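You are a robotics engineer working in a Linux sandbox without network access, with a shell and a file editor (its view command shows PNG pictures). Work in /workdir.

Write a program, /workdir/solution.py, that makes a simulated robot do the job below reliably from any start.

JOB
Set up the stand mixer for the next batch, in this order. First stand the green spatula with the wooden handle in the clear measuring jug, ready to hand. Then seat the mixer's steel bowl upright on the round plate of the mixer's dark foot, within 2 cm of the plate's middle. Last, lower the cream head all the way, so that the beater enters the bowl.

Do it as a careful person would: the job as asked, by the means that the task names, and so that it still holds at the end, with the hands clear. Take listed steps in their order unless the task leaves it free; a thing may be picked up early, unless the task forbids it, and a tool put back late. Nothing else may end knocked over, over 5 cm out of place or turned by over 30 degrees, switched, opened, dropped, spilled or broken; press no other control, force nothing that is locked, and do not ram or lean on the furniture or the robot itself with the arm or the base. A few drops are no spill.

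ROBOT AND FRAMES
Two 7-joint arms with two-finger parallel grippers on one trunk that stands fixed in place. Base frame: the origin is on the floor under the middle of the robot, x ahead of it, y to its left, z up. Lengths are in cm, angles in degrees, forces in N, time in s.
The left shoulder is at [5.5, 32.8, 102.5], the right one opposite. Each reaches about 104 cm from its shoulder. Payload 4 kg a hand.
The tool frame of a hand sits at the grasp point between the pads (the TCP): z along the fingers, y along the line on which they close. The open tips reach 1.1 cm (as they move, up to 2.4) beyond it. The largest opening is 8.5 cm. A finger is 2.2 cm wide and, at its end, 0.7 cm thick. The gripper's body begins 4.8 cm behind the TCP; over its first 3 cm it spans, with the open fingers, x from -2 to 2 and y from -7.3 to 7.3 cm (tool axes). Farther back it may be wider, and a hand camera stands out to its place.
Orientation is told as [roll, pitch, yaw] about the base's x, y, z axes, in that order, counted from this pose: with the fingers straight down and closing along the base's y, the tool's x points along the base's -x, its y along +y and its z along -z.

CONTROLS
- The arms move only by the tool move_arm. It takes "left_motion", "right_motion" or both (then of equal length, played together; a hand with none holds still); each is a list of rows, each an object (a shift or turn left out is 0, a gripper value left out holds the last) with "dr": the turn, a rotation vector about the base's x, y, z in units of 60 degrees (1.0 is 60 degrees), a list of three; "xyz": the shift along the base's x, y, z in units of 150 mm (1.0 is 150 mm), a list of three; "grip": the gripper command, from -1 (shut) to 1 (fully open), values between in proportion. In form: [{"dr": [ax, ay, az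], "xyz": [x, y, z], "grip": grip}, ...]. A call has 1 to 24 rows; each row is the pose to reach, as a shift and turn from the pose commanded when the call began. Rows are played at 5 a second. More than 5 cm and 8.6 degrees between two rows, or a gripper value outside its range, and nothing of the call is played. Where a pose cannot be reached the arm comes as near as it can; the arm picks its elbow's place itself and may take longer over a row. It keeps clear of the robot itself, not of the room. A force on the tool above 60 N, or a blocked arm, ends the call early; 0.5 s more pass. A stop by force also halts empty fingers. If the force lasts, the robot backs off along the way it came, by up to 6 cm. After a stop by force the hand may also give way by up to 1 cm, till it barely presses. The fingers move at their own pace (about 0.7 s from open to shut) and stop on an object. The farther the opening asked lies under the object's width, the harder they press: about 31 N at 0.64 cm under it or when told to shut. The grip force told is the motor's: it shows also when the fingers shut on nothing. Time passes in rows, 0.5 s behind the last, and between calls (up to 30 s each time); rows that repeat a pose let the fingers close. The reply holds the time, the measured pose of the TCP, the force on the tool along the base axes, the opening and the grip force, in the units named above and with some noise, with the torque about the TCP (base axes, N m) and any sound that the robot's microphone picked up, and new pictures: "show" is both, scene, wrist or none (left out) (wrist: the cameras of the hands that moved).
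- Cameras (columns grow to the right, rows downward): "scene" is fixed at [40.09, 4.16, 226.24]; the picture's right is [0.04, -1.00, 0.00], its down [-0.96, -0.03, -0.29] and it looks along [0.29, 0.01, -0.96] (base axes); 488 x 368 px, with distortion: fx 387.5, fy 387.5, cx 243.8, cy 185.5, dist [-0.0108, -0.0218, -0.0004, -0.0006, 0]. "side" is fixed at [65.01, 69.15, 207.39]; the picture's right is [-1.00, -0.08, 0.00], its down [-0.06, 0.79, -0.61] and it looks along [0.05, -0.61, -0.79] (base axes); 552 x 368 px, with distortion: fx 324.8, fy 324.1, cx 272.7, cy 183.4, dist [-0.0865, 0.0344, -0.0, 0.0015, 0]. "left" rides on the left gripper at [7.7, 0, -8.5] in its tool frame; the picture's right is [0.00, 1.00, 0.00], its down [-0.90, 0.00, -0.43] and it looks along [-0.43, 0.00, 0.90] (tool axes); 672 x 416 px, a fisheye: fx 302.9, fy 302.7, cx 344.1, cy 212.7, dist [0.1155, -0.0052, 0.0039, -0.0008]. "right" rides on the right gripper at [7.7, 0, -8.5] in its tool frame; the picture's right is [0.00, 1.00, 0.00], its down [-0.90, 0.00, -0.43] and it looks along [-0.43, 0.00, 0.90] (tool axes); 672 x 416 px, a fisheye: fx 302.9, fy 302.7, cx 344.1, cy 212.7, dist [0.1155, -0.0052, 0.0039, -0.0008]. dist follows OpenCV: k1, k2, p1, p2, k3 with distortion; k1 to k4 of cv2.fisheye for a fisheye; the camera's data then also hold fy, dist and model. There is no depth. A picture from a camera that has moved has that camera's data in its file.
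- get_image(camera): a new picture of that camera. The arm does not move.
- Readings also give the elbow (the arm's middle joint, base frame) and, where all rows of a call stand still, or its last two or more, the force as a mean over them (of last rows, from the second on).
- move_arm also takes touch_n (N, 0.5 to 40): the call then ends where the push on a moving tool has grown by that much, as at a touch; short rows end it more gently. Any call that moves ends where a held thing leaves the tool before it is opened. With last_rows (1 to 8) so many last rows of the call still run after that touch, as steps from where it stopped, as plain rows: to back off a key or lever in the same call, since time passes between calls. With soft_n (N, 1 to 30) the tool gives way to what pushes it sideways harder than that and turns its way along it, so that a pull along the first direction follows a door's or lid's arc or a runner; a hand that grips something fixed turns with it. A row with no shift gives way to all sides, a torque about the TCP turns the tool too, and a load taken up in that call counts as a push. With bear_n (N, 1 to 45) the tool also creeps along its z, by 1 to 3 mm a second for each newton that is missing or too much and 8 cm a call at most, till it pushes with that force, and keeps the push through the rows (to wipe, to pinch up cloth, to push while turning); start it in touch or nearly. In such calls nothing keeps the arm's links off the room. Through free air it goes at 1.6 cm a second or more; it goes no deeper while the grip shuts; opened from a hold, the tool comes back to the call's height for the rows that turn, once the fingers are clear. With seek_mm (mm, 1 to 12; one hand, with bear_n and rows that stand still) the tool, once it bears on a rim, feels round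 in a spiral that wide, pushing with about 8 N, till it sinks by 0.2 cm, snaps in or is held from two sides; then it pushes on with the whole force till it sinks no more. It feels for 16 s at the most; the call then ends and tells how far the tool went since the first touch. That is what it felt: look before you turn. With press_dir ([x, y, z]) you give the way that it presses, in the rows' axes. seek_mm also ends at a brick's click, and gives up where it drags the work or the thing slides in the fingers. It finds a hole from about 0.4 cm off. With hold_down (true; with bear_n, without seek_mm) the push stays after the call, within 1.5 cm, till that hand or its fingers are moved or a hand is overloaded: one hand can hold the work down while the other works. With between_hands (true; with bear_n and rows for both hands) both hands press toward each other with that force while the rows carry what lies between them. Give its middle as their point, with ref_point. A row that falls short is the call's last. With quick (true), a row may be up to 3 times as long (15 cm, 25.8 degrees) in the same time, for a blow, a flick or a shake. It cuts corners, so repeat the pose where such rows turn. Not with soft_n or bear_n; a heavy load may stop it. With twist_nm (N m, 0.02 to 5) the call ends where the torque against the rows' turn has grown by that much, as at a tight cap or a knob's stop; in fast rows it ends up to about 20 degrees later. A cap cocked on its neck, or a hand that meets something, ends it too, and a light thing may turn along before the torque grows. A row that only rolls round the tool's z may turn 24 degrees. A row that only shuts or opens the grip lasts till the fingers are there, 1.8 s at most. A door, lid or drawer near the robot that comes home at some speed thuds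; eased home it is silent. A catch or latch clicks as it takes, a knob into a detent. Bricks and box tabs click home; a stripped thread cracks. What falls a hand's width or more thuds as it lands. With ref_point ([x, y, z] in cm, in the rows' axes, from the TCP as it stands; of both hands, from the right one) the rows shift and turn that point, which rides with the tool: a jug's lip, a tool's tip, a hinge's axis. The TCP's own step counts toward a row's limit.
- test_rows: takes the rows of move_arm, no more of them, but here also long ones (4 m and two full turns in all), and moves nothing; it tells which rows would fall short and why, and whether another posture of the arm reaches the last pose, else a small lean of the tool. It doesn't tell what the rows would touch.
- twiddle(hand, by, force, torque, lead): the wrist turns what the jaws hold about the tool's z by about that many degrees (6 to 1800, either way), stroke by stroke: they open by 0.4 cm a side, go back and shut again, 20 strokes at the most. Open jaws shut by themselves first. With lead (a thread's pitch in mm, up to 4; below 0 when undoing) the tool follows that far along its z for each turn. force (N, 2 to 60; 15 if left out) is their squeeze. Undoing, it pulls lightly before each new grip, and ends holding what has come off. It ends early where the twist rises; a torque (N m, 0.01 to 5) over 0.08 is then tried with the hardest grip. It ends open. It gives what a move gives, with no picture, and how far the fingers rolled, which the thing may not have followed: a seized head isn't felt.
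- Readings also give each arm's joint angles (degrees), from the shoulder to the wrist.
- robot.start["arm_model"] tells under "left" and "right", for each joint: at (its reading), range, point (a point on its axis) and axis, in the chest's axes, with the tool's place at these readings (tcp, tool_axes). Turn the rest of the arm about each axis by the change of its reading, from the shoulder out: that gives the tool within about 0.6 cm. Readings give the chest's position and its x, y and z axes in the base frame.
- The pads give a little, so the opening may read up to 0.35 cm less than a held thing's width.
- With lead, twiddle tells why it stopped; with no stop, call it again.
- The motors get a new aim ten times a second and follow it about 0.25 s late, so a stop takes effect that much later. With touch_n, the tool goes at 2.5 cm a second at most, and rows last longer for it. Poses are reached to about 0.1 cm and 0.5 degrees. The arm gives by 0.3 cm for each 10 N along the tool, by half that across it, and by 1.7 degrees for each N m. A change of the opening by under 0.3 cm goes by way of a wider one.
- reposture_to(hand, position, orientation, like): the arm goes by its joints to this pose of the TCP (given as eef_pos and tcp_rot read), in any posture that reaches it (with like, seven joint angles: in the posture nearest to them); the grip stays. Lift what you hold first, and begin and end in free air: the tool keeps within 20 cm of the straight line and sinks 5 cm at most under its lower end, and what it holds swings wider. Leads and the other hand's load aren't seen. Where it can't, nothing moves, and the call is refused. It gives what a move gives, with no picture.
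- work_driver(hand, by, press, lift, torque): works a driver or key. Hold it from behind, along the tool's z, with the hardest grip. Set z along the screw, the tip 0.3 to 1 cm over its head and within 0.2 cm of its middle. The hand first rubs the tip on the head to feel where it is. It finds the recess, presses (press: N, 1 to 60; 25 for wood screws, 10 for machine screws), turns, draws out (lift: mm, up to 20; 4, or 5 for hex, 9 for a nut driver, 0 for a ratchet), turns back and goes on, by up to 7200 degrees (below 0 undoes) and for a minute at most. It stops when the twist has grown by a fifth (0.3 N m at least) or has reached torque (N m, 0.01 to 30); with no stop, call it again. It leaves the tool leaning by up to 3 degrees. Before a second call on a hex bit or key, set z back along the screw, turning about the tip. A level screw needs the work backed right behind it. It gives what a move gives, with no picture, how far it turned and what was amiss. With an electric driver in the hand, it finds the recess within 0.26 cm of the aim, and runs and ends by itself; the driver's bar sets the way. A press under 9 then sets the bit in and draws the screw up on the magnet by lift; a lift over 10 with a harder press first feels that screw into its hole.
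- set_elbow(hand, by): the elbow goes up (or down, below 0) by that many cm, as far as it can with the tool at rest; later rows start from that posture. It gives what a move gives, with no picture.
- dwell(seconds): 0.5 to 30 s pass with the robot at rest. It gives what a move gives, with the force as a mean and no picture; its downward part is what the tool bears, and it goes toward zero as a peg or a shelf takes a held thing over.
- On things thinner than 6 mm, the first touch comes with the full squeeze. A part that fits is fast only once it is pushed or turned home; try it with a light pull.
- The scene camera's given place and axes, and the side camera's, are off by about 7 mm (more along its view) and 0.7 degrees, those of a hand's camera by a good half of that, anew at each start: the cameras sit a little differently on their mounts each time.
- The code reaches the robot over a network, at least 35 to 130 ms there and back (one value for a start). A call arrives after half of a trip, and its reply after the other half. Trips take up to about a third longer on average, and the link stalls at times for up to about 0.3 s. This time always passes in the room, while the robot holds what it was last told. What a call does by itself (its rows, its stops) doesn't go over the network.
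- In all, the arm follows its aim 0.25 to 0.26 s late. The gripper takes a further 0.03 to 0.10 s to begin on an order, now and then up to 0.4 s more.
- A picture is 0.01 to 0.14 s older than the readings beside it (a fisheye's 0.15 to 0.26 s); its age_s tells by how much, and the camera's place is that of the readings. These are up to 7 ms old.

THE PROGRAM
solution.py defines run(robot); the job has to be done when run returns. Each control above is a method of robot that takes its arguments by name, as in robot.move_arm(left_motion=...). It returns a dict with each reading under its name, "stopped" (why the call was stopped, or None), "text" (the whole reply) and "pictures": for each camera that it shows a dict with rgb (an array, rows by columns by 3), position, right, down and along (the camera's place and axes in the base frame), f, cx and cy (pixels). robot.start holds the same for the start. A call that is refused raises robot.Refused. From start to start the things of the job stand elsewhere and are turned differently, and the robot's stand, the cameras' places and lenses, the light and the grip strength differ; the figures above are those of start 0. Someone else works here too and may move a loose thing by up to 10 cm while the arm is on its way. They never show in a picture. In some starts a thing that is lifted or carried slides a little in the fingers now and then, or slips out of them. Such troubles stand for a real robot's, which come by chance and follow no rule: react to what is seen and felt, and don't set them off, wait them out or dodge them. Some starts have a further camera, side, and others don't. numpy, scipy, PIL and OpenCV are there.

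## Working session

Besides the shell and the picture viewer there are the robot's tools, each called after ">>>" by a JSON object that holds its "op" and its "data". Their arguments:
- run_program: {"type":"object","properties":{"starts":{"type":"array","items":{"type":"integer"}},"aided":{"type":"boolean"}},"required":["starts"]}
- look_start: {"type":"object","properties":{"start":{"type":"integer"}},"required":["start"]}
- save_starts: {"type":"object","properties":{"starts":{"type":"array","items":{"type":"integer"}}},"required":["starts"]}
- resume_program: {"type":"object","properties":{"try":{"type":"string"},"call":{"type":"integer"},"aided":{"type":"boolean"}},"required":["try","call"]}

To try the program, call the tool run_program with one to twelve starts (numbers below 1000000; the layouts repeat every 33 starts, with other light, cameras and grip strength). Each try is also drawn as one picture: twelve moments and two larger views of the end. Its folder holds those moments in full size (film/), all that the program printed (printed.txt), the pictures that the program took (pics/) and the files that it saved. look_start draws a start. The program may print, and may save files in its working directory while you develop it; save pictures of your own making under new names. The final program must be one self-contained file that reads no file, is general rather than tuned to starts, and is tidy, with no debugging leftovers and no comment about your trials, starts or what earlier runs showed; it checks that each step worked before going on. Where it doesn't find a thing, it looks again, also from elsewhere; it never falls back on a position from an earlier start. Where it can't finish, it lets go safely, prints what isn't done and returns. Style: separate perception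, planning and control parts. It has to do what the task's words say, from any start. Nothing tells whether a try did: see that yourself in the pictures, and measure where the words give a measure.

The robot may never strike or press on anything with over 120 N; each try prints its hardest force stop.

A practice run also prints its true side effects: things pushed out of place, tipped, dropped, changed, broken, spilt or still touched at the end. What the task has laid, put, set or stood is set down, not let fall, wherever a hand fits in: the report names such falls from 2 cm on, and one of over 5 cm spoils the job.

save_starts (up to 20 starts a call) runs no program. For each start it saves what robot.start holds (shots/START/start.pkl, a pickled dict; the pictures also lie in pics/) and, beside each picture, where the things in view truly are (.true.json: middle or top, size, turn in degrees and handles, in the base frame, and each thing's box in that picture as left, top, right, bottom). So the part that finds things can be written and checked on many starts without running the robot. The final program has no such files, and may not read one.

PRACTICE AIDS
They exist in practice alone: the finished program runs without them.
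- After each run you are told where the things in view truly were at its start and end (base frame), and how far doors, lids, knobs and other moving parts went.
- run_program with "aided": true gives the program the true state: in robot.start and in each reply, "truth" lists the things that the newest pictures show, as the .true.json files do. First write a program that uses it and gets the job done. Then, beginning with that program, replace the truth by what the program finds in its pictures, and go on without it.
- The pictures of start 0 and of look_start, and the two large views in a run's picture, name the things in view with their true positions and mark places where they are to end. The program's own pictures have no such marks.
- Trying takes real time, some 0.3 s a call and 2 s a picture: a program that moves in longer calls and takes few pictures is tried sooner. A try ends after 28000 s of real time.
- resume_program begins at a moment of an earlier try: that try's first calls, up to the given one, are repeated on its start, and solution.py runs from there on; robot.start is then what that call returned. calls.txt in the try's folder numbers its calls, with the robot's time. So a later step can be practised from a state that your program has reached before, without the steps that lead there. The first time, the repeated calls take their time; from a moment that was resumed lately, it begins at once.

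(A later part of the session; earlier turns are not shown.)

>>> {"op": "run_program", "data": {"starts": [8,9,10,14,15,16,17,18,19,20,21,22], "aided": true}}

```text
start 8: the program ran to its end; ended at 256 s after 191 calls; force stops 0; side effects: none; picture: runs/011_start8/film.png
truly, at the start (base frame, cm): silicone spatula middle [54.0, -30.7, 90.6], turned -84.0 degrees; jug top [94.5, -28.2, 90.4], turned -36.0 degrees; mixer bowl middle [61.8, 37.0, 97.5], turned 0.0 degrees; stand mixer middle [79.7, 5.0, 101.2], turned -90.0 degrees; stand mixer head middle [89.3, 5.0, 126.2], turned to 50.0 degrees (shut 0.0, open 50.0)
truly, at the end (base frame, cm): silicone spatula middle [90.2, -27.8, 102.7], turned -10.0 degrees; jug top [94.6, -28.2, 90.4], turned -36.0 degrees; mixer bowl middle [73.5, 3.9, 101.6], turned -61.0 degrees; stand mixer middle [79.7, 5.0, 101.2], turned -90.0 degrees; stand mixer head middle [80.8, 5.0, 118.6], turned to -0.0 degrees (shut 0.0, open 50.0)
truly, parts that move: stand mixer head turns from 0 (shut) to 50 (open) degrees: 50 at the start, -0 to 50 on the way, -0 at the end; dial turns from 0 (shut) to 355 (open) degrees: 0 at the start, 0 to 0 on the way, 0 at the end; top deck oven temperature dial turns from 0 (shut) to 270 (open) degrees: 0 at the start, 0 to 0 on the way, 0 at the end; stand mixer beater turns from 0 (shut) to 180 (open) degrees: 0 at the start, 0 to 0 on the way, 0 at the end; stand mixer speed dial turns from 0 (shut) to 120 (open) degrees: 0 at the start, 0 to 0 on the way, 0 at the end; right dry goods cupboard sliding door slides from 0 (shut) to 440 (open) mm: 0 at the start, 0 to 0 on the way, 0 at the end
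   MOVED bowl [72.22  5.42 94.18] [73.46  5.67 94.1 ] 2.3285620020932463
Trouble: the bowl isn't in the plate's middle.
Done: the spatula stands in the jug, the bowl is on the plate and the head is down.
== end call 191 t=256 cpu=22 pictures 86

start 9: the program ran to its end; ended at 216 s after 157 calls; force stops 0; side effects: none; picture: runs/011_start9/film.png
truly, at the start (base frame, cm): silicone spatula middle [62.8, -23.5, 90.6], turned -91.0 degrees; jug top [92.4, -36.0, 90.4], turned -3.0 degrees; mixer bowl middle [63.0, 30.7, 97.5], turned 0.0 degrees; stand mixer middle [84.7, 0.0, 101.2], turned -90.0 degrees; stand mixer head middle [94.3, 0.0, 126.2], turned to 50.0 degrees (shut 0.0, open 50.0)
truly, at the end (base frame, cm): silicone spatula middle [96.4, -37.8, 102.8], turned 151.0 degrees; jug top [92.3, -36.0, 90.4], turned -2.0 degrees; mixer bowl middle [79.2, -1.0, 101.6], turned -54.0 degrees; stand mixer middle [84.7, 0.0, 101.2], turned -90.0 degrees; stand mixer head middle [85.8, 0.0, 118.6], turned to -0.0 degrees (shut 0.0, open 50.0)
truly, parts that move: stand mixer head turns from 0 (shut) to 50 (open) degrees: 50 at the start, -0 to 50 on the way, -0 at the end; dial turns from 0 (shut) to 355 (open) degrees: 0 at the start, 0 to 0 on the way, 0 at the end; stand mixer beater turns from 0 (shut) to 180 (open) degrees: 0 at the start, 0 to 0 on the way, 0 at the end; stand mixer speed dial turns from 0 (shut) to 120 (open) degrees: 0 at the start, 0 to 0 on the way, 0 at the end; right dry goods cupboard sliding door slides from 0 (shut) to 440 (open) mm: 0 at the start, 0 to 0 on the way, 0 at the end
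   MOVED bowl [77.26  0.5  94.21] [78.11  0.5  94.1 ] -3.868354378957728
Done: the spatula stands in the jug, the bowl is on the plate and the head is down.
== end call 157 t=215 cpu=17 pictures 72

start 10: the program ran to its end; ended at 277 s after 220 calls; force stops 0; side effects: none; picture: runs/011_start10/film.png
truly, at the start (base frame, cm): silicone spatula middle [15.2, -59.3, 90.6], turned -130.0 degrees; jug top [41.2, -88.2, 90.4], turned 36.0 degrees; mixer bowl middle [62.5, -22.9, 97.5], turned -45.0 degrees; stand mixer middle [66.4, -64.3, 101.2], turned -53.0 degrees; stand mixer head middle [74.0, -58.4, 126.2], turned to 49.9 degrees (shut 0.0, open 50.0); measuring jug middle [42.4, -87.3, 97.2], turned 36.0 degrees; paper bread bag middle [23.1, -103.7, 104.5]; stand mixer beater middle [60.5, -68.8, 122.4], turned to 0.0 degrees (shut 0.0, open 180.0)
truly, at the end (base frame, cm): silicone spatula middle [41.6, -92.6, 102.7], turned 95.0 degrees; jug top [41.2, -88.2, 90.4], turned 36.0 degrees; mixer bowl middle [61.6, -69.7, 101.6], turned -84.0 degrees; stand mixer middle [66.4, -64.3, 101.2], turned -53.0 degrees; stand mixer head middle [67.2, -63.6, 118.6], turned to -0.0 degrees (shut 0.0, open 50.0); stand mixer beater middle [60.8, -68.5, 103.1], turned to 0.0 degrees (shut 0.0, open 180.0); stand mixer speed dial middle [77.6, -64.9, 118.8], turned to 0.0 degrees (shut 0.0, open 120.0)
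truly, parts that move: stand mixer head turns from 0 (shut) to 50 (open) degrees: 49.9 at the start, -0 to 49.9 on the way, -0 at the end; stand mixer beater turns from 0 (shut) to 180 (open) degrees: 0 at the start, 0 to 0 on the way, 0 at the end; stand mixer speed dial turns from 0 (shut) to 120 (open) degrees: 0 at the start, 0 to 0 on the way, 0 at the end; right dry goods cupboard sliding door slides from 0 (shut) to 440 (open) mm: 0 at the start, 0 to 0 on the way, 0 at the end; dial turns from 0 (shut) to 355 (open) degrees: 0 at the start, 0 to 0 on the way, 0 at the end
   MOVED bowl [ 61.02 -67.82  94.01] [ 61.07 -68.66  94.1 ] 2.3384970478392626
Trouble: the bowl isn't in the plate's middle.
   MOVED bowl [ 60.78 -67.83  94.04] [ 61.27 -68.75  94.1 ] -3.3400438558599252
Trouble: the bowl isn't in the plate's middle.
   MOVED bowl [ 60.71 -67.74  93.93] [ 61.41 -67.86  94.1 ] 1.6393277697494832
Done: the spatula stands in the jug, the bowl is on the plate and the head is down.
== end call 220 t=277 cpu=25 pictures 108

start 14: the program ran to its end; ended at 246 s after 171 calls; force stops 0; side effects: none; picture: runs/011_start14/film.png
truly, at the start (base frame, cm): silicone spatula middle [57.8, -1.0, 90.6], turned 95.0 degrees; jug top [61.4, -29.1, 90.4], turned -97.0 degrees; mixer bowl middle [88.3, 33.7, 97.5], turned 0.0 degrees; stand mixer middle [84.7, 5.0, 101.2], turned -90.0 degrees; stand mixer head middle [94.3, 5.0, 126.2], turned to 50.0 degrees (shut 0.0, open 50.0); measuring jug middle [61.2, -30.6, 97.2], turned -97.0 degrees
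truly, at the end (base frame, cm): silicone spatula middle [64.7, -31.9, 102.7], turned 140.0 degrees; jug top [61.4, -29.1, 90.4], turned -97.0 degrees; mixer bowl middle [78.0, 3.6, 101.6], turned -85.0 degrees; stand mixer middle [84.7, 5.0, 101.2], turned -90.0 degrees; stand mixer head middle [85.8, 5.0, 118.6], turned to -0.0 degrees (shut 0.0, open 50.0); measuring jug middle [61.2, -30.5, 97.2], turned -97.0 degrees
truly, parts that move: stand mixer head turns from 0 (shut) to 50 (open) degrees: 50 at the start, -0 to 50 on the way, -0 at the end; dial turns from 0 (shut) to 355 (open) degrees: 0 at the start, 0 to 0 on the way, 0 at the end; stand mixer beater turns from 0 (shut) to 180 (open) degrees: 0 at the start, 0 to 0 on the way, 0 at the end; stand mixer speed dial turns from 0 (shut) to 120 (open) degrees: 0 at the start, 0 to 0 on the way, 0 at the end; right dry goods cupboard sliding door slides from 0 (shut) to 440 (open) mm: 0 at the start, 0 to 0 on the way, 0 at the end
   [89] move_arm stopped: stopped in row 3 (left hand): the held thing left the tool; the commanded pose is now the measured one
Trouble: the left arm stopped: stopped in row 3 (left hand): the held thing left the tool; the commanded pose is now the measured one.
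Trouble: the left hand touched something on its way.
Trouble: the left hand touched something on its way.
Done: the spatula stands in the jug, the bowl is on the plate and the head is down.
== end call 171 t=246 cpu=20 pictures 77

start 15: the program ran to its end; ended at 251 s after 170 calls; force stops 0; side effects: none; picture: runs/011_start15/film.png
truly, at the start (base frame, cm): silicone spatula middle [57.6, -34.1, 90.6], turned 133.0 degrees; jug top [90.4, -34.6, 90.4], turned 76.0 degrees; mixer bowl middle [67.8, 26.8, 97.5], turned 0.0 degrees; stand mixer middle [79.7, 0.0, 101.2], turned -90.0 degrees; stand mixer head middle [89.3, 0.0, 126.2], turned to 50.0 degrees (shut 0.0, open 50.0); dial middle [64.7, 61.0, 94.8], turned to 0.0 degrees (shut 0.0, open 355.0); kitchen timer middle [64.7, 61.0, 91.7], turned -90.0 degrees
truly, at the end (base frame, cm): silicone spatula middle [94.2, -36.7, 102.9], turned 150.0 degrees; jug top [90.1, -34.6, 90.4], turned 76.0 degrees; mixer bowl middle [74.1, -0.7, 101.6], turned -47.0 degrees; stand mixer middle [79.7, 0.0, 101.2], turned -90.0 degrees; stand mixer head middle [80.8, 0.0, 118.6], turned to -0.0 degrees (shut 0.0, open 50.0)
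truly, parts that move: stand mixer head turns from 0 (shut) to 50 (open) degrees: 50 at the start, -0 to 50 on the way, -0 at the end; dial turns from 0 (shut) to 355 (open) degrees: 0 at the start, 0 to 0 on the way, 0 at the end; stand mixer beater turns from 0 (shut) to 180 (open) degrees: 0 at the start, 0 to 0 on the way, 0 at the end; stand mixer speed dial turns from 0 (shut) to 120 (open) degrees: 0 at the start, 0 to 0 on the way, 0 at the end; top grey unit drawer slides from 0 (shut) to 475 (open) mm: 0 at the start, 0 to 0 on the way, 0 at the end
Trouble: the spatula isn't in the fingers.
Done: the spatula stands in the jug, the bowl is on the plate and the head is down.
== end call 170 t=251 cpu=18 pictures 74

start 16: the program ran to its end; ended at 252 s after 157 calls; force stops 0; side effects: none; picture: runs/011_start16/film.png
truly, at the start (base frame, cm): silicone spatula middle [52.8, -15.9, 90.6], turned 82.0 degrees; jug top [72.4, -38.0, 90.4], turned -97.0 degrees; mixer bowl middle [75.3, 25.4, 97.5], turned 0.0 degrees; stand mixer middle [79.7, -5.0, 101.2], turned -90.0 degrees; stand mixer head middle [89.3, -5.0, 126.2], turned to 50.0 degrees (shut 0.0, open 50.0); measuring jug middle [72.2, -39.5, 97.2], turned -97.0 degrees; dial middle [64.7, 56.0, 94.8], turned to 0.0 degrees (shut 0.0, open 355.0); kitchen timer middle [64.7, 56.0, 91.7], turned -90.0 degrees
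truly, at the end (base frame, cm): silicone spatula middle [74.9, -41.5, 102.7], turned 129.0 degrees; jug top [72.3, -38.0, 90.4], turned -97.0 degrees; mixer bowl middle [73.4, -6.5, 101.6], turned -65.0 degrees; stand mixer middle [79.7, -5.0, 101.2], turned -90.0 degrees; stand mixer head middle [80.8, -5.0, 118.6], turned to -0.0 degrees (shut 0.0, open 50.0)
truly, parts that move: stand mixer head turns from 0 (shut) to 50 (open) degrees: 50 at the start, -0 to 50 on the way, -0 at the end; dial turns from 0 (shut) to 355 (open) degrees: 0 at the start, 0 to 0 on the way, 0 at the end; stand mixer beater turns from 0 (shut) to 180 (open) degrees: 0 at the start, 0 to 0 on the way, 0 at the end; stand mixer speed dial turns from 0 (shut) to 120 (open) degrees: 0 at the start, 0 to 0 on the way, 0 at the end; right dry goods cupboard sliding door slides from 0 (shut) to 440 (open) mm: 0 at the start, 0 to 0 on the way, 0 at the end
Trouble: the left arm can't get to where it is needed.
Trouble: the left arm can't get to where it is needed.
Done: the spatula stands in the jug, the bowl is on the plate and the head is down.
== end call 157 t=251 cpu=34 pictures 68

start 17: the program ran to its end; ended at 222 s after 155 calls; force stops 0; side effects: none; picture: runs/011_start17/film.png
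truly, at the start (base frame, cm): silicone spatula middle [62.9, -33.1, 90.6], turned -30.0 degrees; jug top [86.5, -30.0, 90.4], turned 12.0 degrees; mixer bowl middle [75.8, 28.6, 97.5], turned 0.0 degrees; stand mixer middle [85.1, -6.3, 101.2], turned -86.0 degrees; stand mixer head middle [94.7, -5.6, 126.2], turned to 49.9 degrees (shut 0.0, open 50.0)
truly, at the end (base frame, cm): silicone spatula middle [90.0, -27.5, 102.8], turned -146.0 degrees; jug top [86.3, -30.0, 90.4], turned 13.0 degrees; mixer bowl middle [79.2, -8.2, 101.6], turned -53.0 degrees; stand mixer middle [85.1, -6.3, 101.2], turned -86.0 degrees; stand mixer head middle [86.2, -6.2, 118.6], turned to -0.0 degrees (shut 0.0, open 50.0)
truly, parts that move: stand mixer head turns from 0 (shut) to 50 (open) degrees: 49.9 at the start, -0 to 49.9 on the way, -0 at the end; dial turns from 0 (shut) to 355 (open) degrees: 0 at the start, 0 to 0 on the way, 0 at the end; stand mixer beater turns from 0 (shut) to 180 (open) degrees: 0 at the start, 0 to 0 on the way, 0 at the end; stand mixer speed dial turns from 0 (shut) to 120 (open) degrees: 0 at the start, 0 to 0 on the way, 0 at the end; right dry goods cupboard sliding door slides from 0 (shut) to 440 (open) mm: 0 at the start, 0 to 0 on the way, 0 at the end
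   MOVED bowl [77.95 -6.01 94.09] [78.09 -6.72 94.1 ] 6.539321947007192
Done: the spatula stands in the jug, the bowl is on the plate and the head is down.
== end call 155 t=222 cpu=16 pictures 68

start 18: the program ran to its end; ended at 440 s after 420 calls; force stops 0; side effects: none; picture: runs/011_start18/film.png
truly, at the start (base frame, cm): silicone spatula middle [56.9, -9.7, 90.6], turned 87.0 degrees; jug top [94.5, -25.7, 90.4], turned -26.0 degrees; mixer bowl middle [67.6, 26.6, 97.5], turned 0.0 degrees; stand mixer middle [84.7, 0.0, 101.2], turned -90.0 degrees; stand mixer head middle [94.3, 0.0, 126.2], turned to 50.0 degrees (shut 0.0, open 50.0)
truly, at the end (base frame, cm): silicone spatula middle [98.7, -24.5, 102.7], turned -166.0 degrees; jug top [94.5, -25.7, 90.4], turned -26.0 degrees; mixer bowl middle [79.1, -0.8, 101.6], turned -57.0 degrees; stand mixer middle [84.7, 0.0, 101.2], turned -90.0 degrees; stand mixer head middle [85.8, 0.0, 118.6], turned to -0.0 degrees (shut 0.0, open 50.0)
truly, parts that move: stand mixer head turns from 0 (shut) to 50 (open) degrees: 50 at the start, -0 to 50 on the way, -0 at the end; dial turns from 0 (shut) to 355 (open) degrees: 0 at the start, 0 to 0 on the way, 0 at the end; top deck oven temperature dial turns from 0 (shut) to 270 (open) degrees: 0 at the start, 0 to 0 on the way, 0 at the end; stand mixer beater turns from 0 (shut) to 180 (open) degrees: 0 at the start, 0 to 0 on the way, 0 at the end; stand mixer speed dial turns from 0 (shut) to 120 (open) degrees: 0 at the start, 0 to 0 on the way, 0 at the end; right dry goods cupboard sliding door slides from 0 (shut) to 440 (open) mm: 0 at the start, 0 to 0 on the way, 0 at the end
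   MOVED bowl [77.46  0.68 94.32] [77.73 -0.27 94.1 ] -0.7693284586386997
Trouble: the bowl isn't in the plate's middle.
   MOVED bowl [77.68  0.31 94.13] [78.3   1.22 94.1 ] 1.7396749367879831
Trouble: the bowl isn't in the plate's middle.
   MOVED bowl [77.66  0.8  93.85] [78.32  0.27 94.1 ] 3.2087427575217835
Trouble: the bowl isn't in the plate's middle.
   MOVED bowl [77.59  0.78 93.77] [78.26  0.46 94.1 ] 5.9113188191098205
Trouble: the bowl isn't in the plate's middle.
   MOVED bowl [77.4   0.42 93.64] [78.65  0.89 94.1 ] -6.498116096153227
Trouble: the bowl isn't in the plate's middle.
   MOVED bowl [77.28  0.65 93.94] [78.02 -0.33 94.1 ] 1.0233659047179497
Trouble: the bowl isn't in the plate's middle.
   MOVED bowl [77.4   0.6  93.44] [78.41  0.8  94.1 ] 3.5803941570214204
Trouble: the bowl isn't in the plate's middle.
   MOVED bowl [77.39  0.47 93.85] [78.09  0.75 94.1 ] -2.3462703826517033
Done: the spatula stands in the jug, the bowl is on the plate and the head is down.
== end call 420 t=440 cpu=36 pictures 214

start 19: the program ran to its end; ended at 411 s after 282 calls; force stops 0; side effects: none; picture: runs/011_start19/film.png
truly, at the start (base frame, cm): silicone spatula middle [68.9, -32.7, 90.6], turned 94.0 degrees; jug top [83.4, -31.0, 90.4], turned -12.0 degrees; mixer bowl middle [70.9, 26.4, 97.5], turned 0.0 degrees; stand mixer middle [84.7, 0.0, 101.2], turned -90.0 degrees; stand mixer head middle [94.3, 0.0, 126.2], turned to 50.0 degrees (shut 0.0, open 50.0)
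truly, at the end (base frame, cm): silicone spatula middle [87.7, -30.2, 102.7], turned -172.0 degrees; jug top [83.4, -31.0, 90.4], turned -12.0 degrees; mixer bowl middle [78.7, -1.3, 101.6], turned -56.0 degrees; stand mixer middle [84.7, 0.0, 101.2], turned -90.0 degrees; stand mixer head middle [85.8, 0.0, 118.6], turned to -0.0 degrees (shut 0.0, open 50.0)
truly, parts that move: stand mixer head turns from 0 (shut) to 50 (open) degrees: 50 at the start, -0 to 50 on the way, -0 at the end; dial turns from 0 (shut) to 355 (open) degrees: 0 at the start, 0 to 0 on the way, 0 at the end; stand mixer beater turns from 0 (shut) to 180 (open) degrees: 0 at the start, 0 to 0 on the way, 0 at the end; stand mixer speed dial turns from 0 (shut) to 120 (open) degrees: 0 at the start, 0 to 0 on the way, 0 at the end; top grey unit drawer slides from 0 (shut) to 475 (open) mm: 0 at the start, 0 to 0 on the way, 0 at the end; second grey unit drawer slides from 0 (shut) to 475 (open) mm: 0 at the start, 0 to 0 on the way, 0 at the end; third grey unit drawer slides from 0 (shut) to 475 (open) mm: 0 at the start, 0 to 0 on the way, 0 at the end
   [40] move_arm stopped: stopped in row 2 (right hand): the held thing left the tool; the commanded pose is now the measured one
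Trouble: the right arm stopped: stopped in row 2 (right hand): the held thing left the tool; the commanded pose is now the measured one.
   [75] reposture_to stopped: stopped (right hand): the held thing left the tool; the commanded pose is now the measured one
Trouble: the right arm stopped: stopped (right hand): the held thing left the tool; the commanded pose is now the measured one.
   [106] reposture_to stopped: stopped (right hand): the held thing left the tool; the commanded pose is now the measured one
Trouble: the right arm stopped: stopped (right hand): the held thing left the tool; the commanded pose is now the measured one.
Trouble: the left hand touched something on its way.
Trouble: the left hand touched something on its way.
Done: the spatula stands in the jug, the bowl is on the plate and the head is down.
== end call 282 t=411 cpu=33 pictures 108

start 20: the program ran to its end; ended at 257 s after 202 calls; force stops 0; side effects: none; picture: runs/011_start20/film.png
truly, at the start (base frame, cm): silicone spatula middle [56.3, -40.8, 90.6], turned -110.0 degrees; jug top [87.9, -31.3, 90.4], turned -168.0 degrees; mixer bowl middle [58.4, 23.2, 97.5], turned 0.0 degrees; stand mixer middle [86.5, 6.8, 101.2], turned -173.0 degrees; stand mixer head middle [87.6, -2.7, 126.2], turned to 49.9 degrees (shut 0.0, open 50.0); dial middle [64.7, 56.0, 94.8], turned to 0.0 degrees (shut 0.0, open 355.0); kitchen timer middle [64.7, 56.0, 91.7], turned -90.0 degrees
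truly, at the end (base frame, cm): silicone spatula middle [92.1, -29.0, 102.7], turned -151.0 degrees; jug top [87.9, -31.3, 90.4], turned -168.0 degrees; mixer bowl middle [87.4, 13.8, 101.6], turned 23.0 degrees; stand mixer middle [86.5, 6.8, 101.2], turned -173.0 degrees; stand mixer head middle [86.6, 5.7, 118.6], turned to -0.0 degrees (shut 0.0, open 50.0)
truly, parts that move: stand mixer head turns from 0 (shut) to 50 (open) degrees: 49.9 at the start, -0 to 49.9 on the way, -0 at the end; dial turns from 0 (shut) to 355 (open) degrees: 0 at the start, 0 to 0 on the way, 0 at the end; bottom deck oven temperature dial turns from 0 (shut) to 270 (open) degrees: 0 at the start, 0 to 0 on the way, 0 at the end; stand mixer speed dial turns from 0 (shut) to 120 (open) degrees: 0 at the start, 0 to 0 on the way, 0 at the end; right dry goods cupboard sliding door slides from 0 (shut) to 440 (open) mm: 0 at the start, 0 to 0 on the way, 0 at the end; stand mixer beater turns from 0 (shut) to 180 (open) degrees: 0 at the start, 0 to 0 on the way, 0 at the end
   [34] move_arm stopped: stopped in row 2 (right hand): the held thing left the tool; the commanded pose is now the measured one
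Trouble: the right arm stopped: stopped in row 2 (right hand): the held thing left the tool; the commanded pose is now the measured one.
   MOVED bowl [85.16 13.42 93.62] [86.96 12.37 94.1 ] -10.027238886986728
Trouble: the bowl isn't in the plate's middle.
   MOVED bowl [85.   13.5  94.18] [85.7  13.08 94.1 ] 3.324284051604251
Done: the spatula stands in the jug, the bowl is on the plate and the head is down.
== end call 202 t=256 cpu=20 pictures 96

start 21: the program ran to its end; ended at 242 s after 192 calls; force stops 0; side effects: none; picture: runs/011_start21/film.png
truly, at the start (base frame, cm): silicone spatula middle [61.0, -15.0, 90.6], turned -99.0 degrees; jug top [91.3, -22.0, 90.4], turned -12.0 degrees; mixer bowl middle [65.6, 41.2, 97.5], turned 0.0 degrees; stand mixer middle [84.7, 0.0, 101.2], turned -90.0 degrees; stand mixer head middle [94.3, 0.0, 126.2], turned to 50.0 degrees (shut 0.0, open 50.0)
truly, at the end (base frame, cm): silicone spatula middle [94.7, -19.2, 102.8], turned -140.0 degrees; jug top [91.3, -22.0, 90.4], turned -12.0 degrees; mixer bowl middle [78.8, -1.3, 101.6], turned -58.0 degrees; stand mixer middle [84.7, 0.0, 101.2], turned -90.0 degrees; stand mixer head middle [85.8, 0.0, 118.6], turned to -0.0 degrees (shut 0.0, open 50.0)
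truly, parts that move: stand mixer head turns from 0 (shut) to 50 (open) degrees: 50 at the start, -0 to 50 on the way, -0 at the end; dial turns from 0 (shut) to 355 (open) degrees: 0 at the start, 0 to 0 on the way, 0 at the end; top deck oven temperature dial turns from 0 (shut) to 270 (open) degrees: 0 at the start, 0 to 0 on the way, 0 at the end; stand mixer beater turns from 0 (shut) to 180 (open) degrees: 0 at the start, 0 to 0 on the way, 0 at the end; stand mixer speed dial turns from 0 (shut) to 120 (open) degrees: 0 at the start, 0 to 0 on the way, 0 at the end; right dry goods cupboard sliding door slides from 0 (shut) to 440 (open) mm: 0 at the start, 0 to 0 on the way, 0 at the end
Trouble: the left hand touched something on its way.
   MOVED bowl [77.4   0.56 94.45] [78.31  0.73 94.1 ] 4.594124118185414
Trouble: the bowl isn't in the plate's middle.
Done: the spatula stands in the jug, the bowl is on the plate and the head is down.
== end call 192 t=242 cpu=19 pictures 91

start 22: the program ran to its end; ended at 209 s after 144 calls; force stops 0; side effects: none; picture: runs/011_start22/film.png
truly, at the start (base frame, cm): silicone spatula middle [48.7, -20.5, 90.6], turned -96.0 degrees; jug top [70.3, -34.2, 90.4], turned 25.0 degrees; mixer bowl middle [70.2, 24.0, 97.5], turned 0.0 degrees; stand mixer middle [76.3, -1.1, 101.2], turned -91.0 degrees; stand mixer head middle [85.8, -1.3, 126.2], turned to 49.5 degrees (shut 0.0, open 50.0); measuring jug middle [71.6, -33.6, 97.2], turned 25.0 degrees; dial middle [59.7, 61.0, 94.8], turned to 0.0 degrees (shut 0.0, open 355.0); kitchen timer middle [59.7, 61.0, 91.7], turned -90.0 degrees
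truly, at the end (base frame, cm): silicone spatula middle [73.0, -30.9, 102.7], turned -127.0 degrees; jug top [70.2, -34.3, 90.4], turned 25.0 degrees; mixer bowl middle [69.9, -2.6, 101.6], turned -59.0 degrees; stand mixer middle [76.3, -1.1, 101.2], turned -91.0 degrees; stand mixer head middle [77.4, -1.2, 118.6], turned to -0.0 degrees (shut 0.0, open 50.0)
truly, parts that move: stand mixer head turns from 0 (shut) to 50 (open) degrees: 49.5 at the start, -0 to 49.6 on the way, -0 at the end; dial turns from 0 (shut) to 355 (open) degrees: 0 at the start, 0 to 0 on the way, 0 at the end; stand mixer beater turns from 0 (shut) to 180 (open) degrees: 0 at the start, 0 to 0 on the way, 0 at the end; stand mixer speed dial turns from 0 (shut) to 120 (open) degrees: 0 at the start, 0 to 0 on the way, 0 at the end; right dry goods cupboard sliding door slides from 0 (shut) to 440 (open) mm: 0 at the start, 0 to 0 on the way, 0 at the end
Trouble: the left hand touched something on its way.
Done: the spatula stands in the jug, the bowl is on the plate and the head is down.
== end call 144 t=209 cpu=19 pictures 69
```

```bash
cd /workdir; for d in runs/011_*; do cp $d/log.pkl data/$(basename $d).pkl; done; for s in 14 19 21 22; do echo "#### $s"; cut -c1-200 runs/011_start$s/detail.txt | grep -v "^    {" ; done | head -230
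```

```text
#### 14
== survey call 0 t=0 cpu=1
edge [53.99  0.86 90.  ] 0.9080159455796407 bag (array([ 95.  , -51.25,  90.  ]), np.float32(0.7461444))
== stand_spatula call 24 t=36 cpu=3
  home 0.26 [-0.01  0.01  0.02] [0.09 0.11 0.12]
  home 0.26 [-0.01 -0.02 -0.  ] [0.09 0.11 0.12]
   in hand spatula [-0.06 -0.02  0.02] [0. 0. 0.] tilt 0 open [[1.77]]
   in hand spatula [-0.05  0.01  0.03] [0. 0. 0.] tilt 90 open [[8.53], [1.77], [], []]
  home 0.32 [ 0.04  0.02 -0.01] [-0.04 -0.34  0.16]
   in hand spatula [ 0.04 -0.04 -0.09] [0. 0. 0.] tilt 90 open [[8.53], [1.77], [], []]
  home 0.32 [0.02 0.03 0.1 ] [-0.17  0.27  0.1 ]
   [59] move_arm stopped: stopped in row 7 (right hand): the force on the tool changed by as much as was asked; the commanded pose now lies on the row's line, as far along as the tool got
  tip True [ 0.   -0.02 -0.03]
   [60] move_arm stopped: stopped in row 2 (right hand): the force on the tool changed by as much as was asked; the commanded pose now lies on the row's line, as far along as the tool got
== seat_bowl call 69 t=99 cpu=7
  bowl off 30.18464013368389 90.0
  home 3.97 [-0.05  0.01  0.04] [-0.06 -0.04  0.03]
  home 3.97 [ 0.08  0.04 -0.03] [-0.06 -0.04  0.03]
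   in hand bowl [-1.17  1.11 -1.9 ] [7.61 4.81 0.  ] tilt 4 open [[0.45]]
   [89] move_arm stopped: stopped in row 3 (left hand): the held thing left the tool; the commanded pose is now the measured one
Trouble: the left arm stopped: stopped in row 3 (left hand): the held thing left the tool; the commanded pose is now the measured one.
== seat_bowl call 91 t=136 cpu=12
  bowl off 32.43001817686243 90.0
  home 3.56 [-0.01 -0.03 -0.02] [-0.01 -0.1   0.1 ]
  home 3.56 [-0.03 -0.01  0.02] [-0.  -0.   0.1]
   in hand bowl [-0.32 -0.81 -0.45] [-2.96  0.52  0.  ] tilt 4 open [[0.83]]
   [111] move_arm stopped: stopped in row 1 (left hand): the force on the tool changed by as much as was asked; the commanded pose now lies on the row's line, as far along as the tool got
Trouble: the left hand touched something on its way.
== seat_bowl call 111 t=163 cpu=16
   in hand bowl [-0.4  -3.17 -2.37] [-11.34   1.89  -0.  ] tilt 13 open [[1.76]]
   [113] move_arm stopped: stopped in row 1 (left hand): the force on the tool changed by as much as was asked; the commanded pose now lies on the row's line, as far along as the tool got
Trouble: the left hand touched something on its way.
== seat_bowl call 113 t=164 cpu=16
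   in hand bowl [0.15 2.12 0.49] [ 6.39 -1.17  0.  ] tilt 9 open [[0.89]]
   in hand bowl [-0.42  0.15 -0.22] [-0.05  1.5  -0.  ] tilt 9 open [[0.93], [5.92], [], []]
   in hand bowl [-0.14  0.05 -0.14] [-0.02  0.5   0.  ] tilt 1 open [[0.93], [5.92], [], []]
   [126] move_arm stopped: stopped in row 1 (left hand): the force on the tool changed by as much as was asked; the commanded pose now lies on the row's line, as far along as the tool got
  seat True [-0.03 -0.07 -0.13]
  bowl off 0.2732424390182723 94.1
== lower_head call 132 t=191 cpu=17
  home 5.45 [-0.01 -0.02  0.05] [-0.  -0.1  0.1]
  home 5.45 [ 0.02 -0.04  0.03] [-0.  -0.   0.1]
   [158] move_arm stopped: stopped in row 11 (left hand): the force on the tool changed by as much as was asked; the commanded pose now lies on the row's line, as far along as the tool got
  head True [ 0.03 -0.05 -0.54]
Done: the spatula stands in the jug, the bowl is on the plate and the head is down.
== end call 171 t=246 cpu=20 pictures 77
#### 19
== survey call 0 t=0 cpu=1
edge [54.6   0.16 90.  ] 0.17152734764229602 bag (array([ 92.5 , -56.25,  90.  ]), np.float32(0.67840856))
== stand_spatula call 25 t=38 cpu=4
  home 0.38 [0.04 0.   0.03] [-0.01  0.1  -0.08]
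  home 0.38 [-0.08  0.02 -0.04] [-0.11  0.19  0.03]
   [40] move_arm stopped: stopped in row 2 (right hand): the held thing left the tool; the commanded pose is now the measured one
Trouble: the right arm stopped: stopped in row 2 (right hand): the held thing left the tool; the commanded pose is now the measured one.
== stand_spatula call 42 t=69 cpu=5
  home 0.37 [ 0.04  0.07 -0.05] [ 0.01 -0.1  -0.02]
  home 0.33 [ 0.03 -0.09  0.08] [ 0.01 -0.1  -0.12]
   in hand spatula [ 0.03 -0.02 -0.02] [0. 0. 0.] tilt 0 open [[1.75]]
   [75] reposture_to stopped: stopped (right hand): the held thing left the tool; the commanded pose is now the measured one
Trouble: the right arm stopped: stopped (right hand): the held thing left the tool; the commanded pose is now the measured one.
== stand_spatula call 77 t=120 cpu=9
  home 17.80 [ 0.04 -0.02  0.04] [-0.15 -0.15  0.21]
  home 17.67 [-0.06 -0.02 -0.01] [-0.16 -0.08 -0.26]
   in hand spatula [ 0.08  0.01 -0.06] [0. 0. 0.] tilt 7 open [[1.6]]
   [106] reposture_to stopped: stopped (right hand): the held thing left the tool; the commanded pose is now the measured one
Trouble: the right arm stopped: stopped (right hand): the held thing left the tool; the commanded pose is now the measured one.
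== stand_spatula call 108 t=176 cpu=11
  home 4.78 [ 0.01 -0.06 -0.  ] [-0.11  0.09 -0.1 ]
  home 4.77 [ 0.    0.06 -0.02] [-0.11  0.09 -0.1 ]
   in hand spatula [0.15 0.02 0.03] [0. 0. 0.] tilt 0 open [[1.74]]
   in hand spatula [-0.08  0.09  0.57] [0. 0. 0.] tilt 90 open [[8.51], [1.73], [], []]
  home 2.11 [ 0.1  -0.09 -0.6 ] [-0.14  0.    0.2 ]
   in hand spatula [ 0.04  0.02 -0.02] [0. 0. 0.] tilt 90 open [[8.51], [1.73], [], []]
  home 2.07 [-0.09 -0.01  0.  ] [ 0.22  0.1  -0.3 ]
   [153] move_arm stopped: stopped in row 7 (right hand): the force on the tool changed by as much as was asked; the commanded pose now lies on the row's line, as far along as the tool got
  tip True [-0.13 -0.05 -0.04]
   [154] move_arm stopped: stopped in row 1 (right hand): the force on the tool changed by as much as was asked; the commanded pose now lies on the row's line, as far along as the tool got
== seat_bowl call 163 t=250 cpu=17
  bowl off 27.60004528981791 90.0
  home 3.52 [ 0.   -0.05  0.03] [-0.07 -0.   -0.17]
  home 3.54 [-0.02  0.04  0.06] [-0.14  0.    0.36]
   in hand bowl [-0.39 -0.14 -0.02] [-0.5   0.01  0.  ] tilt 2 open [[0.84]]
   [191] move_arm stopped: stopped in row 6 (left hand): the force on the tool changed by as much as was asked; the commanded pose now lies on the row's line, as far along as the tool got
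Trouble: the left hand touched something on its way.
== seat_bowl call 191 t=297 cpu=25
   in hand bowl [ 0.68 -0.09 -0.1 ] [-0.5   0.01 -0.  ] tilt 4 open [[0.72]]
   in hand bowl [ 0.04  0.05 -0.02] [0. 0. 0.] tilt 4 open [[0.72], [5.91], [], []]
   in hand bowl [-0.01 -0.03  0.07] [0. 0. 0.] tilt 4 open [[0.72], [5.91], [], []]
   [204] move_arm stopped: stopped in row 2 (left hand): the force on the tool changed by as much as was asked; the commanded pose now lies on the row's line, as far along as the tool got
  seat True [-0.03  0.11  0.38]
  bowl off 0.4314491254782817 94.1
== lower_head call 210 t=317 cpu=26
  home 5.61 [ 0.05  0.08 -0.  ] [-0.1 -0.2  0.1]
  home 5.62 [ 0.06 -0.09 -0.09] [0.  0.3 0.1]
   [239] move_arm stopped: stopped in row 3 (left hand): the force on the tool changed by as much as was asked; the commanded pose now lies on the row's line, as far along as the tool got
Trouble: the left hand touched something on its way.
== lower_head call 245 t=362 cpu=30
  home 5.60 [ 0.06  0.01 -0.05] [-0.  -0.  -0.1]
  home 5.60 [-0.07 -0.03 -0.  ] [-0.  -0.  -0.1]
   [269] move_arm stopped: stopped in row 11 (left hand): the force on the tool changed by as much as was asked; the commanded pose now lies on the row's line, as far along as the tool got
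  head True [-0.1  -0.13 -0.34]
Done: the spatula stands in the jug, the bowl is on the plate and the head is down.
== end call 282 t=411 cpu=33 pictures 108
#### 21
== survey call 0 t=0 cpu=1
edge [53.4   0.21 90.  ] 0.22569454521418164 bag (array([ 93.75, -55.  ,  90.  ]), np.float32(0.7707316))
== stand_spatula call 26 t=40 cpu=4
  home 4.29 [-0.04 -0.02  0.07] [0.21 0.07 0.2 ]
  home 4.30 [ 0.04  0.04 -0.13] [-0.34 -0.25 -0.3 ]
   in hand spatula [-0.04 -0.02  0.02] [0. 0. 0.] tilt 0 open [[1.73]]
   in hand spatula [ 0.05 -0.08 -0.06] [0. 0. 0.] tilt 90 open [[8.53], [1.73], [], []]
  home 1.70 [-0.09  0.09  0.01] [-0.03  0.19 -0.2 ]
   in hand spatula [0.01 0.06 0.07] [0. 0. 0.] tilt 90 open [[8.53], [1.73], [], []]
  home 1.71 [ 0.01 -0.02  0.  ] [0.01 0.11 0.3 ]
   [63] move_arm stopped: stopped in row 7 (right hand): the force on the tool changed by as much as was asked; the commanded pose now lies on the row's line, as far along as the tool got
  tip True [-0.08 -0.06 -0.01]
   [64] move_arm stopped: stopped in row 2 (right hand): the force on the tool changed by as much as was asked; the commanded pose now lies on the row's line, as far along as the tool got
== seat_bowl call 74 t=107 cpu=9
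  bowl off 43.308919404667684 90.0
  home 3.47 [-0.04 -0.   -0.01] [-0.1   0.03 -0.1 ]
  home 3.46 [ 0.02 -0.09  0.03] [-0.1   0.03  0.  ]
   in hand bowl [-0.6  -0.58 -0.1 ] [0.23 0.97 0.  ] tilt 2 open [[0.61]]
   [96] move_arm stopped: stopped in row 2 (left hand): the force on the tool changed by as much as was asked; the commanded pose now lies on the row's line, as far along as the tool got
Trouble: the left hand touched something on its way.
== seat_bowl call 96 t=137 cpu=13
   in hand bowl [ 0.05  0.33 -0.22] [ 0.3   0.95 -0.  ] tilt 2 open [[0.53]]
   in hand bowl [ 0.43  0.58 -0.49] [ 2.28  1.02 -0.  ] tilt 4 open [[0.35], [5.96], [], []]
   in hand bowl [ 0.01 -0.02 -0.  ] [0. 0. 0.] tilt 5 open [[0.35], [5.96], [], []]
   [109] move_arm stopped: stopped in row 1 (left hand): the force on the tool changed by as much as was asked; the commanded pose now lies on the row's line, as far along as the tool got
  seat True [-0.02  0.12  0.31]
   MOVED bowl [77.4   0.56 94.45] [78.31  0.73 94.1 ] 4.594124118185414
  bowl off 1.0266086994723758 94.1
Trouble: the bowl isn't in the plate's middle.
== seat_bowl call 115 t=164 cpu=14
  bowl off 1.0266086994723758 94.1
  home 3.07 [0.   0.01 0.01] [-0.1   0.03 -0.1 ]
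  home 3.07 [-0.01 -0.01 -0.02] [-0.08  0.1  -0.03]
   in hand bowl [-1.38  0.47 -1.63] [2.   7.75 0.  ] tilt 3 open [[4.39], [0.41], [], []]
   in hand bowl [-0.46  0.13 -0.48] [0.99 2.29 0.  ] tilt 4 open [[4.39], [0.51], [], []]
   in hand bowl [-0.05  0.1  -0.14] [ 0.2   0.46 -0.  ] tilt 4 open [[4.39], [0.51], [], []]
   [149] move_arm stopped: stopped in row 1 (right hand): the force on the tool changed by as much as was asked; the commanded pose now lies on the row's line, as far along as the tool got
  seat True [-0.02  0.    0.34]
  bowl off 0.5079585462967537 94.1
== lower_head call 155 t=198 cpu=17
  home 5.59 [-0.04 -0.08  0.03] [0.3  0.08 0.1 ]
  home 5.58 [ 0.13  0.1  -0.01] [-0.2  -0.22  0.1 ]
   [179] move_arm stopped: stopped in row 11 (left hand): the force on the tool changed by as much as was asked; the commanded pose now lies on the row's line, as far along as the tool got
  head True [-0.42 -0.01 -0.36]
Done: the spatula stands in the jug, the bowl is on the plate and the head is down.
== end call 192 t=242 cpu=19 pictures 91
#### 22
== survey call 0 t=0 cpu=1
edge [43.8  -0.44 90.  ] -0.5779722168605578 bag (array([ 85.  , -58.75,  90.  ]), np.float32(0.7102555))
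== stand_spatula call 24 t=36 cpu=3
  home 0.11 [ 0.02 -0.01  0.01] [ 0.12  0.19 -0.03]
  home 0.11 [-0.01  0.01 -0.01] [ 0.07 -0.3   0.05]
   in hand spatula [-0.05  0.07  0.09] [0. 0. 0.] tilt 1 open [[1.75]]
   in hand spatula [ 0.1   0.09 -0.06] [0. 0. 0.] tilt 90 open [[8.53], [1.75], [], []]
  home 0.28 [-0.01 -0.2   0.  ] [-0.08  0.06 -0.  ]
   in hand spatula [-0.08  0.04 -0.03] [0. 0. 0.] tilt 90 open [[8.53], [1.75], [], []]
  home 0.30 [-0.01  0.1   0.1 ] [-0.1   0.04  0.  ]
   [57] move_arm stopped: stopped in row 7 (right hand): the force on the tool changed by as much as was asked; the commanded pose now lies on the row's line, as far along as the tool got
  tip True [ 0.12 -0.02 -0.03]
   [58] move_arm stopped: stopped in row 2 (right hand): the force on the tool changed by as much as was asked; the commanded pose now lies on the row's line, as far along as the tool got
== seat_bowl call 67 t=95 cpu=8
  bowl off 25.022463487410782 90.0
  home 3.69 [-0.02 -0.01 -0.01] [0.22 0.1  0.04]
  home 3.70 [-0.02 -0.02 -0.01] [-0.24  0.14  0.02]
   in hand bowl [-1.17 -0.23 -0.26] [-2.11  1.34  0.  ] tilt 3 open [[0.62]]
   [85] move_arm stopped: stopped in row 20 (left hand): the force on the tool changed by as much as was asked; the commanded pose now lies on the row's line, as far along as the tool got
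Trouble: the left hand touched something on its way.
== seat_bowl call 85 t=126 cpu=13
   in hand bowl [-0.27 -0.62 -0.44] [-0.11  2.   -0.  ] tilt 3 open [[0.49]]
   in hand bowl [0.18 0.04 0.03] [-0.01 -0.5  -0.  ] tilt 3 open [[0.49], [5.91], [], []]
   in hand bowl [-0.01 -0.03 -0.04] [0. 0. 0.] tilt 4 open [[0.49], [5.91], [], []]
   [99] move_arm stopped: stopped in row 1 (left hand): the force on the tool changed by as much as was asked; the commanded pose now lies on the row's line, as far along as the tool got
  seat True [-0.05  0.06  0.24]
  bowl off 0.5031683801716846 94.1
== lower_head call 105 t=156 cpu=14
  home 3.73 [ 0.03 -0.05 -0.02] [0.08 0.08 0.21]
  home 3.73 [-0.04  0.03 -0.03] [ 0.18  0.09 -0.29]
   [130] move_arm stopped: stopped in row 11 (right hand): the force on the tool changed by as much as was asked; the commanded pose now lies on the row's line, as far along as the tool got
  head True [-0.14  0.03 -0.27]
Done: the spatula stands in the jug, the bowl is on the plate and the head is down.
== end call 144 t=209 cpu=19 pictures 69
```

```bash
cd /workdir; sed -n 30,112p runs/011_start19/calls.txt | cut -c1-150; for s in 15 20 18; do echo "#### $s"; cut -c1-170 runs/011_start$s/detail.txt | grep -v "^    {" | grep -v "  home" | head -32; done
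```

```text
30 49.5 s reposture_to
31 51.1 s reposture_to
32 53.2 s reposture_to
33 55.2 s reposture_to
34 55.2 s get_image
35 56.2 s move_arm
36 56.3 s get_image
37 57.2 s move_arm
38 61.0 s move_arm
39 62.2 s move_arm
40 64.6 s move_arm
41 65.8 s move_arm
42 69.3 s move_arm
43 71.8 s reposture_to
44 74.1 s reposture_to
45 76.3 s reposture_to
46 78.5 s reposture_to
47 78.5 s get_image
48 78.6 s get_image
49 78.8 s get_image
50 78.9 s get_image
51 80.5 s move_arm
52 82.8 s reposture_to
53 85.0 s reposture_to
54 87.2 s reposture_to
55 89.3 s reposture_to
56 89.3 s get_image
57 90.3 s move_arm
58 90.3 s get_image
59 91.3 s move_arm
60 95.0 s move_arm
61 96.2 s move_arm
62 99.0 s move_arm
63 99.0 s get_image
64 100.0 s move_arm
65 102.5 s reposture_to
66 104.6 s reposture_to
67 106.7 s reposture_to
68 106.8 s get_image
69 106.9 s get_image
70 107.0 s get_image
71 109.4 s reposture_to
72 111.1 s reposture_to
73 112.8 s reposture_to
74 114.7 s reposture_to
75 115.4 s reposture_to
76 116.6 s move_arm
77 120.4 s move_arm
78 122.3 s reposture_to
79 124.2 s reposture_to
80 125.8 s reposture_to
81 127.5 s reposture_to
82 130.0 s reposture_to
83 132.2 s reposture_to
84 135.1 s reposture_to
85 137.2 s reposture_to
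86 137.3 s get_image
87 137.4 s get_image
88 137.5 s get_image
89 137.6 s get_image
90 138.8 s move_arm
91 142.1 s reposture_to
92 144.2 s reposture_to
93 146.3 s reposture_to
94 148.0 s reposture_to
95 149.8 s reposture_to
96 151.2 s reposture_to
97 151.2 s get_image
98 152.4 s move_arm
99 152.4 s get_image
100 153.6 s move_arm
101 157.4 s move_arm
102 158.6 s move_arm
103 161.3 s move_arm
104 161.4 s get_image
105 170.2 s move_arm
106 171.0 s reposture_to
107 172.2 s move_arm
108 175.7 s move_arm
109 178.1 s reposture_to
110 180.2 s reposture_to
111 182.3 s reposture_to
112 182.4 s get_image
#### 15
== survey call 0 t=0 cpu=1
edge [48.6   0.34 90.  ] 0.40143978000028346 bag (array([ 90. , -57.5,  90. ]), np.float32(0.7114275))
== stand_spatula call 26 t=41 cpu=3
Trouble: the spatula isn't in the fingers.
== stand_spatula call 37 t=61 cpu=5
   in hand spatula [0.01 0.01 0.07] [0. 0. 0.] tilt 1 open [[1.77]]
   in hand spatula [ 0.11 -0.04 -0.07] [0. 0. 0.] tilt 90 open [[8.52], [1.77], [], []]
   in hand spatula [ 0.04 -0.01  0.01] [0. 0. 0.] tilt 90 open [[8.52], [1.77], [], []]
   [83] move_arm stopped: stopped in row 7 (right hand): the force on the tool changed by as much as was asked; the commanded pose now lies on the row's line, as far alon
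  tip True [ 0.03  0.   -0.05]
== seat_bowl call 94 t=146 cpu=10
  bowl off 27.496590697757423 90.0
   in hand bowl [-0.74 -0.21 -0.31] [-0.07  2.5   0.  ] tilt 3 open [[0.78]]
   in hand bowl [ 0.18 -0.18 -0.02] [-0.38 -0.32 -0.  ] tilt 3 open [[8.52], [0.78], [], []]
   in hand bowl [-0.13  0.26  0.03] [0.38 0.32 0.  ] tilt 2 open [[8.52], [0.78], [], []]
   [125] move_arm stopped: stopped in row 2 (right hand): the force on the tool changed by as much as was asked; the commanded pose now lies on the row's line, as far alo
  seat True [0.01 0.05 0.01]
  bowl off 0.5346451569089982 94.1
== lower_head call 131 t=196 cpu=14
   [157] move_arm stopped: stopped in row 11 (right hand): the force on the tool changed by as much as was asked; the commanded pose now lies on the row's line, as far al
  head True [-0.09  0.09 -0.36]
Done: the spatula stands in the jug, the bowl is on the plate and the head is down.
== end call 170 t=251 cpu=18 pictures 74
#### 20
== survey call 0 t=0 cpu=1
edge [49.2   0.03 90.  ] 0.03868136200131928 bag (array([ 88.75, -60.  ,  90.  ]), np.float32(0.71829265))
== stand_spatula call 24 t=36 cpu=4
   [34] move_arm stopped: stopped in row 2 (right hand): the held thing left the tool; the commanded pose is now the measured one
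Trouble: the right arm stopped: stopped in row 2 (right hand): the held thing left the tool; the commanded pose is now the measured one.
== stand_spatula call 36 t=57 cpu=6
   in hand spatula [-0.02  0.03 -0.02] [0. 0. 0.] tilt 0 open [[1.74]]
   in hand spatula [ 0.18  0.04 -0.01] [0. 0. 0.] tilt 92 open [[8.5], [1.74], [], []]
   in hand spatula [-0.    0.16  0.08] [0. 0. 0.] tilt 92 open [[8.5], [1.74], [], []]
   [77] move_arm stopped: stopped in row 7 (right hand): the force on the tool changed by as much as was asked; the commanded pose now lies on the row's line, as far alon
  tip True [-0.08 -0.03  0.08]
   [78] move_arm stopped: stopped in row 2 (right hand): the force on the tool changed by as much as was asked; the commanded pose now lies on the row's line, as far alon
== seat_bowl call 87 t=122 cpu=10
  bowl off 30.035202222984434 90.0
   in hand bowl [-1.46  0.48 -0.68] [-1.17  4.86 -0.  ] tilt 5 open [[0.72]]
   in hand bowl [-0.4  -0.48 -0.29] [-1.87  1.65 -0.  ] tilt 7 open [[0.83], [5.95], [], []]
   in hand bowl [-0.06 -0.14 -0.21] [-0.74  0.67 -0.  ] tilt 4 open [[0.83], [5.95], [], []]
   [117] move_arm stopped: stopped in row 2 (left hand): the force on the tool changed by as much as was asked; the commanded pose now lies on the row's line, as far alon
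  seat True [ 0.01  0.04 -0.5 ]
   MOVED bowl [85.16 13.42 93.62] [86.96 12.37 94.1 ] -10.027238886986728
  bowl off 2.163639970169902 94.1
Trouble: the bowl isn't in the plate's middle.
== seat_bowl call 123 t=174 cpu=15
  bowl off 2.163639970169902 94.1
   in hand bowl [-2.85 -1.16 -1.58] [-8.16  7.38  0.  ] tilt 11 open [[0.97], [5.95], [], []]
   in hand bowl [-0.4  -0.54 -0.48] [-2.45  1.73  0.  ] tilt 4 open [[0.99], [5.95], [], []]
   in hand bowl [-0.07  0.33  0.07] [ 0.41 -0.29 -0.  ] tilt 4 open [[0.99], [5.95], [], []]
   [157] move_arm stopped: stopped in row 1 (left hand): the force on the tool changed by as much as was asked; the commanded pose now lies on the row's line, as far alon
  seat True [-0.07  0.02  0.07]
   MOVED bowl [85.   13.5  94.18] [85.7  13.08 94.1 ] 3.324284051604251
  bowl off 0.6856502179354902 94.1
== lower_head call 163 t=207 cpu=17
#### 18
== survey call 0 t=0 cpu=1
edge [53.4   0.17 90.  ] 0.18592630304972008 bag (array([ 92.5, -55. ,  90. ]), np.float32(0.73802257))
== stand_spatula call 26 t=39 cpu=3
   in hand spatula [ 0.    0.07 -0.01] [0. 0. 0.] tilt 0 open [[1.79]]
   in hand spatula [ 0.05 -0.01  0.12] [0. 0. 0.] tilt 90 open [[8.51], [1.79], [], []]
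   in hand spatula [-0.06  0.03 -0.03] [0. 0. 0.] tilt 91 open [[8.51], [1.79], [], []]
   [65] move_arm stopped: stopped in row 7 (right hand): the force on the tool changed by as much as was asked; the commanded pose now lies on the row's line, as far alon
  tip True [0.01 0.1  0.05]
   [66] move_arm stopped: stopped in row 2 (right hand): the force on the tool changed by as much as was asked; the commanded pose now lies on the row's line, as far alon
== seat_bowl call 75 t=116 cpu=9
  bowl off 25.71866466906424 90.0
   in hand bowl [-1.61 -1.81 -1.4 ] [-7.98  5.15 -0.  ] tilt 10 open [[0.85]]
   in hand bowl [-0.28 -0.15 -0.07] [-0.01  1.   -0.  ] tilt 11 open [[0.89], [5.93], [], []]
   in hand bowl [-0.08  0.   -0.16] [ 0.02  0.5  -0.  ] tilt 6 open [[0.91], [5.93], [], []]
   [104] move_arm stopped: stopped in row 1 (left hand): the force on the tool changed by as much as was asked; the commanded pose now lies on the row's line, as far alon
  seat True [-0.07  0.01  0.23]
   MOVED bowl [77.46  0.68 94.32] [77.73 -0.27 94.1 ] -0.7693284586386997
  bowl off 0.9220582105704821 94.1
Trouble: the bowl isn't in the plate's middle.
== seat_bowl call 110 t=157 cpu=13
  bowl off 0.9220582105704821 94.1
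   in hand bowl [-2.59  1.12 -1.55] [5.47 9.55 0.  ] tilt 11 open [[4.41], [0.83], [], []]
   in hand bowl [-0.15  0.06 -0.11] [ 0.27  0.42 -0.  ] tilt 6 open [[4.41], [0.83], [], []]
   [139] move_arm stopped: stopped in row 1 (right hand): the force on the tool changed by as much as was asked; the commanded pose now lies on the row's line, as far alo
  seat True [ 0.11 -0.17 -0.03]
   MOVED bowl [77.68  0.31 94.13] [78.3   1.22 94.1 ] 1.7396749367879831
  bowl off 1.037671861543199 94.1
Trouble: the bowl isn't in the plate's middle.
== seat_bowl call 145 t=188 cpu=16
  bowl off 1.037671861543199 94.1
   in hand bowl [-2.5   0.39 -1.44] [-2.    9.29  0.  ] tilt 10 open [[0.87], [4.46], [], []]
   in hand bowl [-0.99 -0.16 -0.74] [-1.36  4.29  0.  ] tilt 5 open [[1.02], [4.46], [], []]
```

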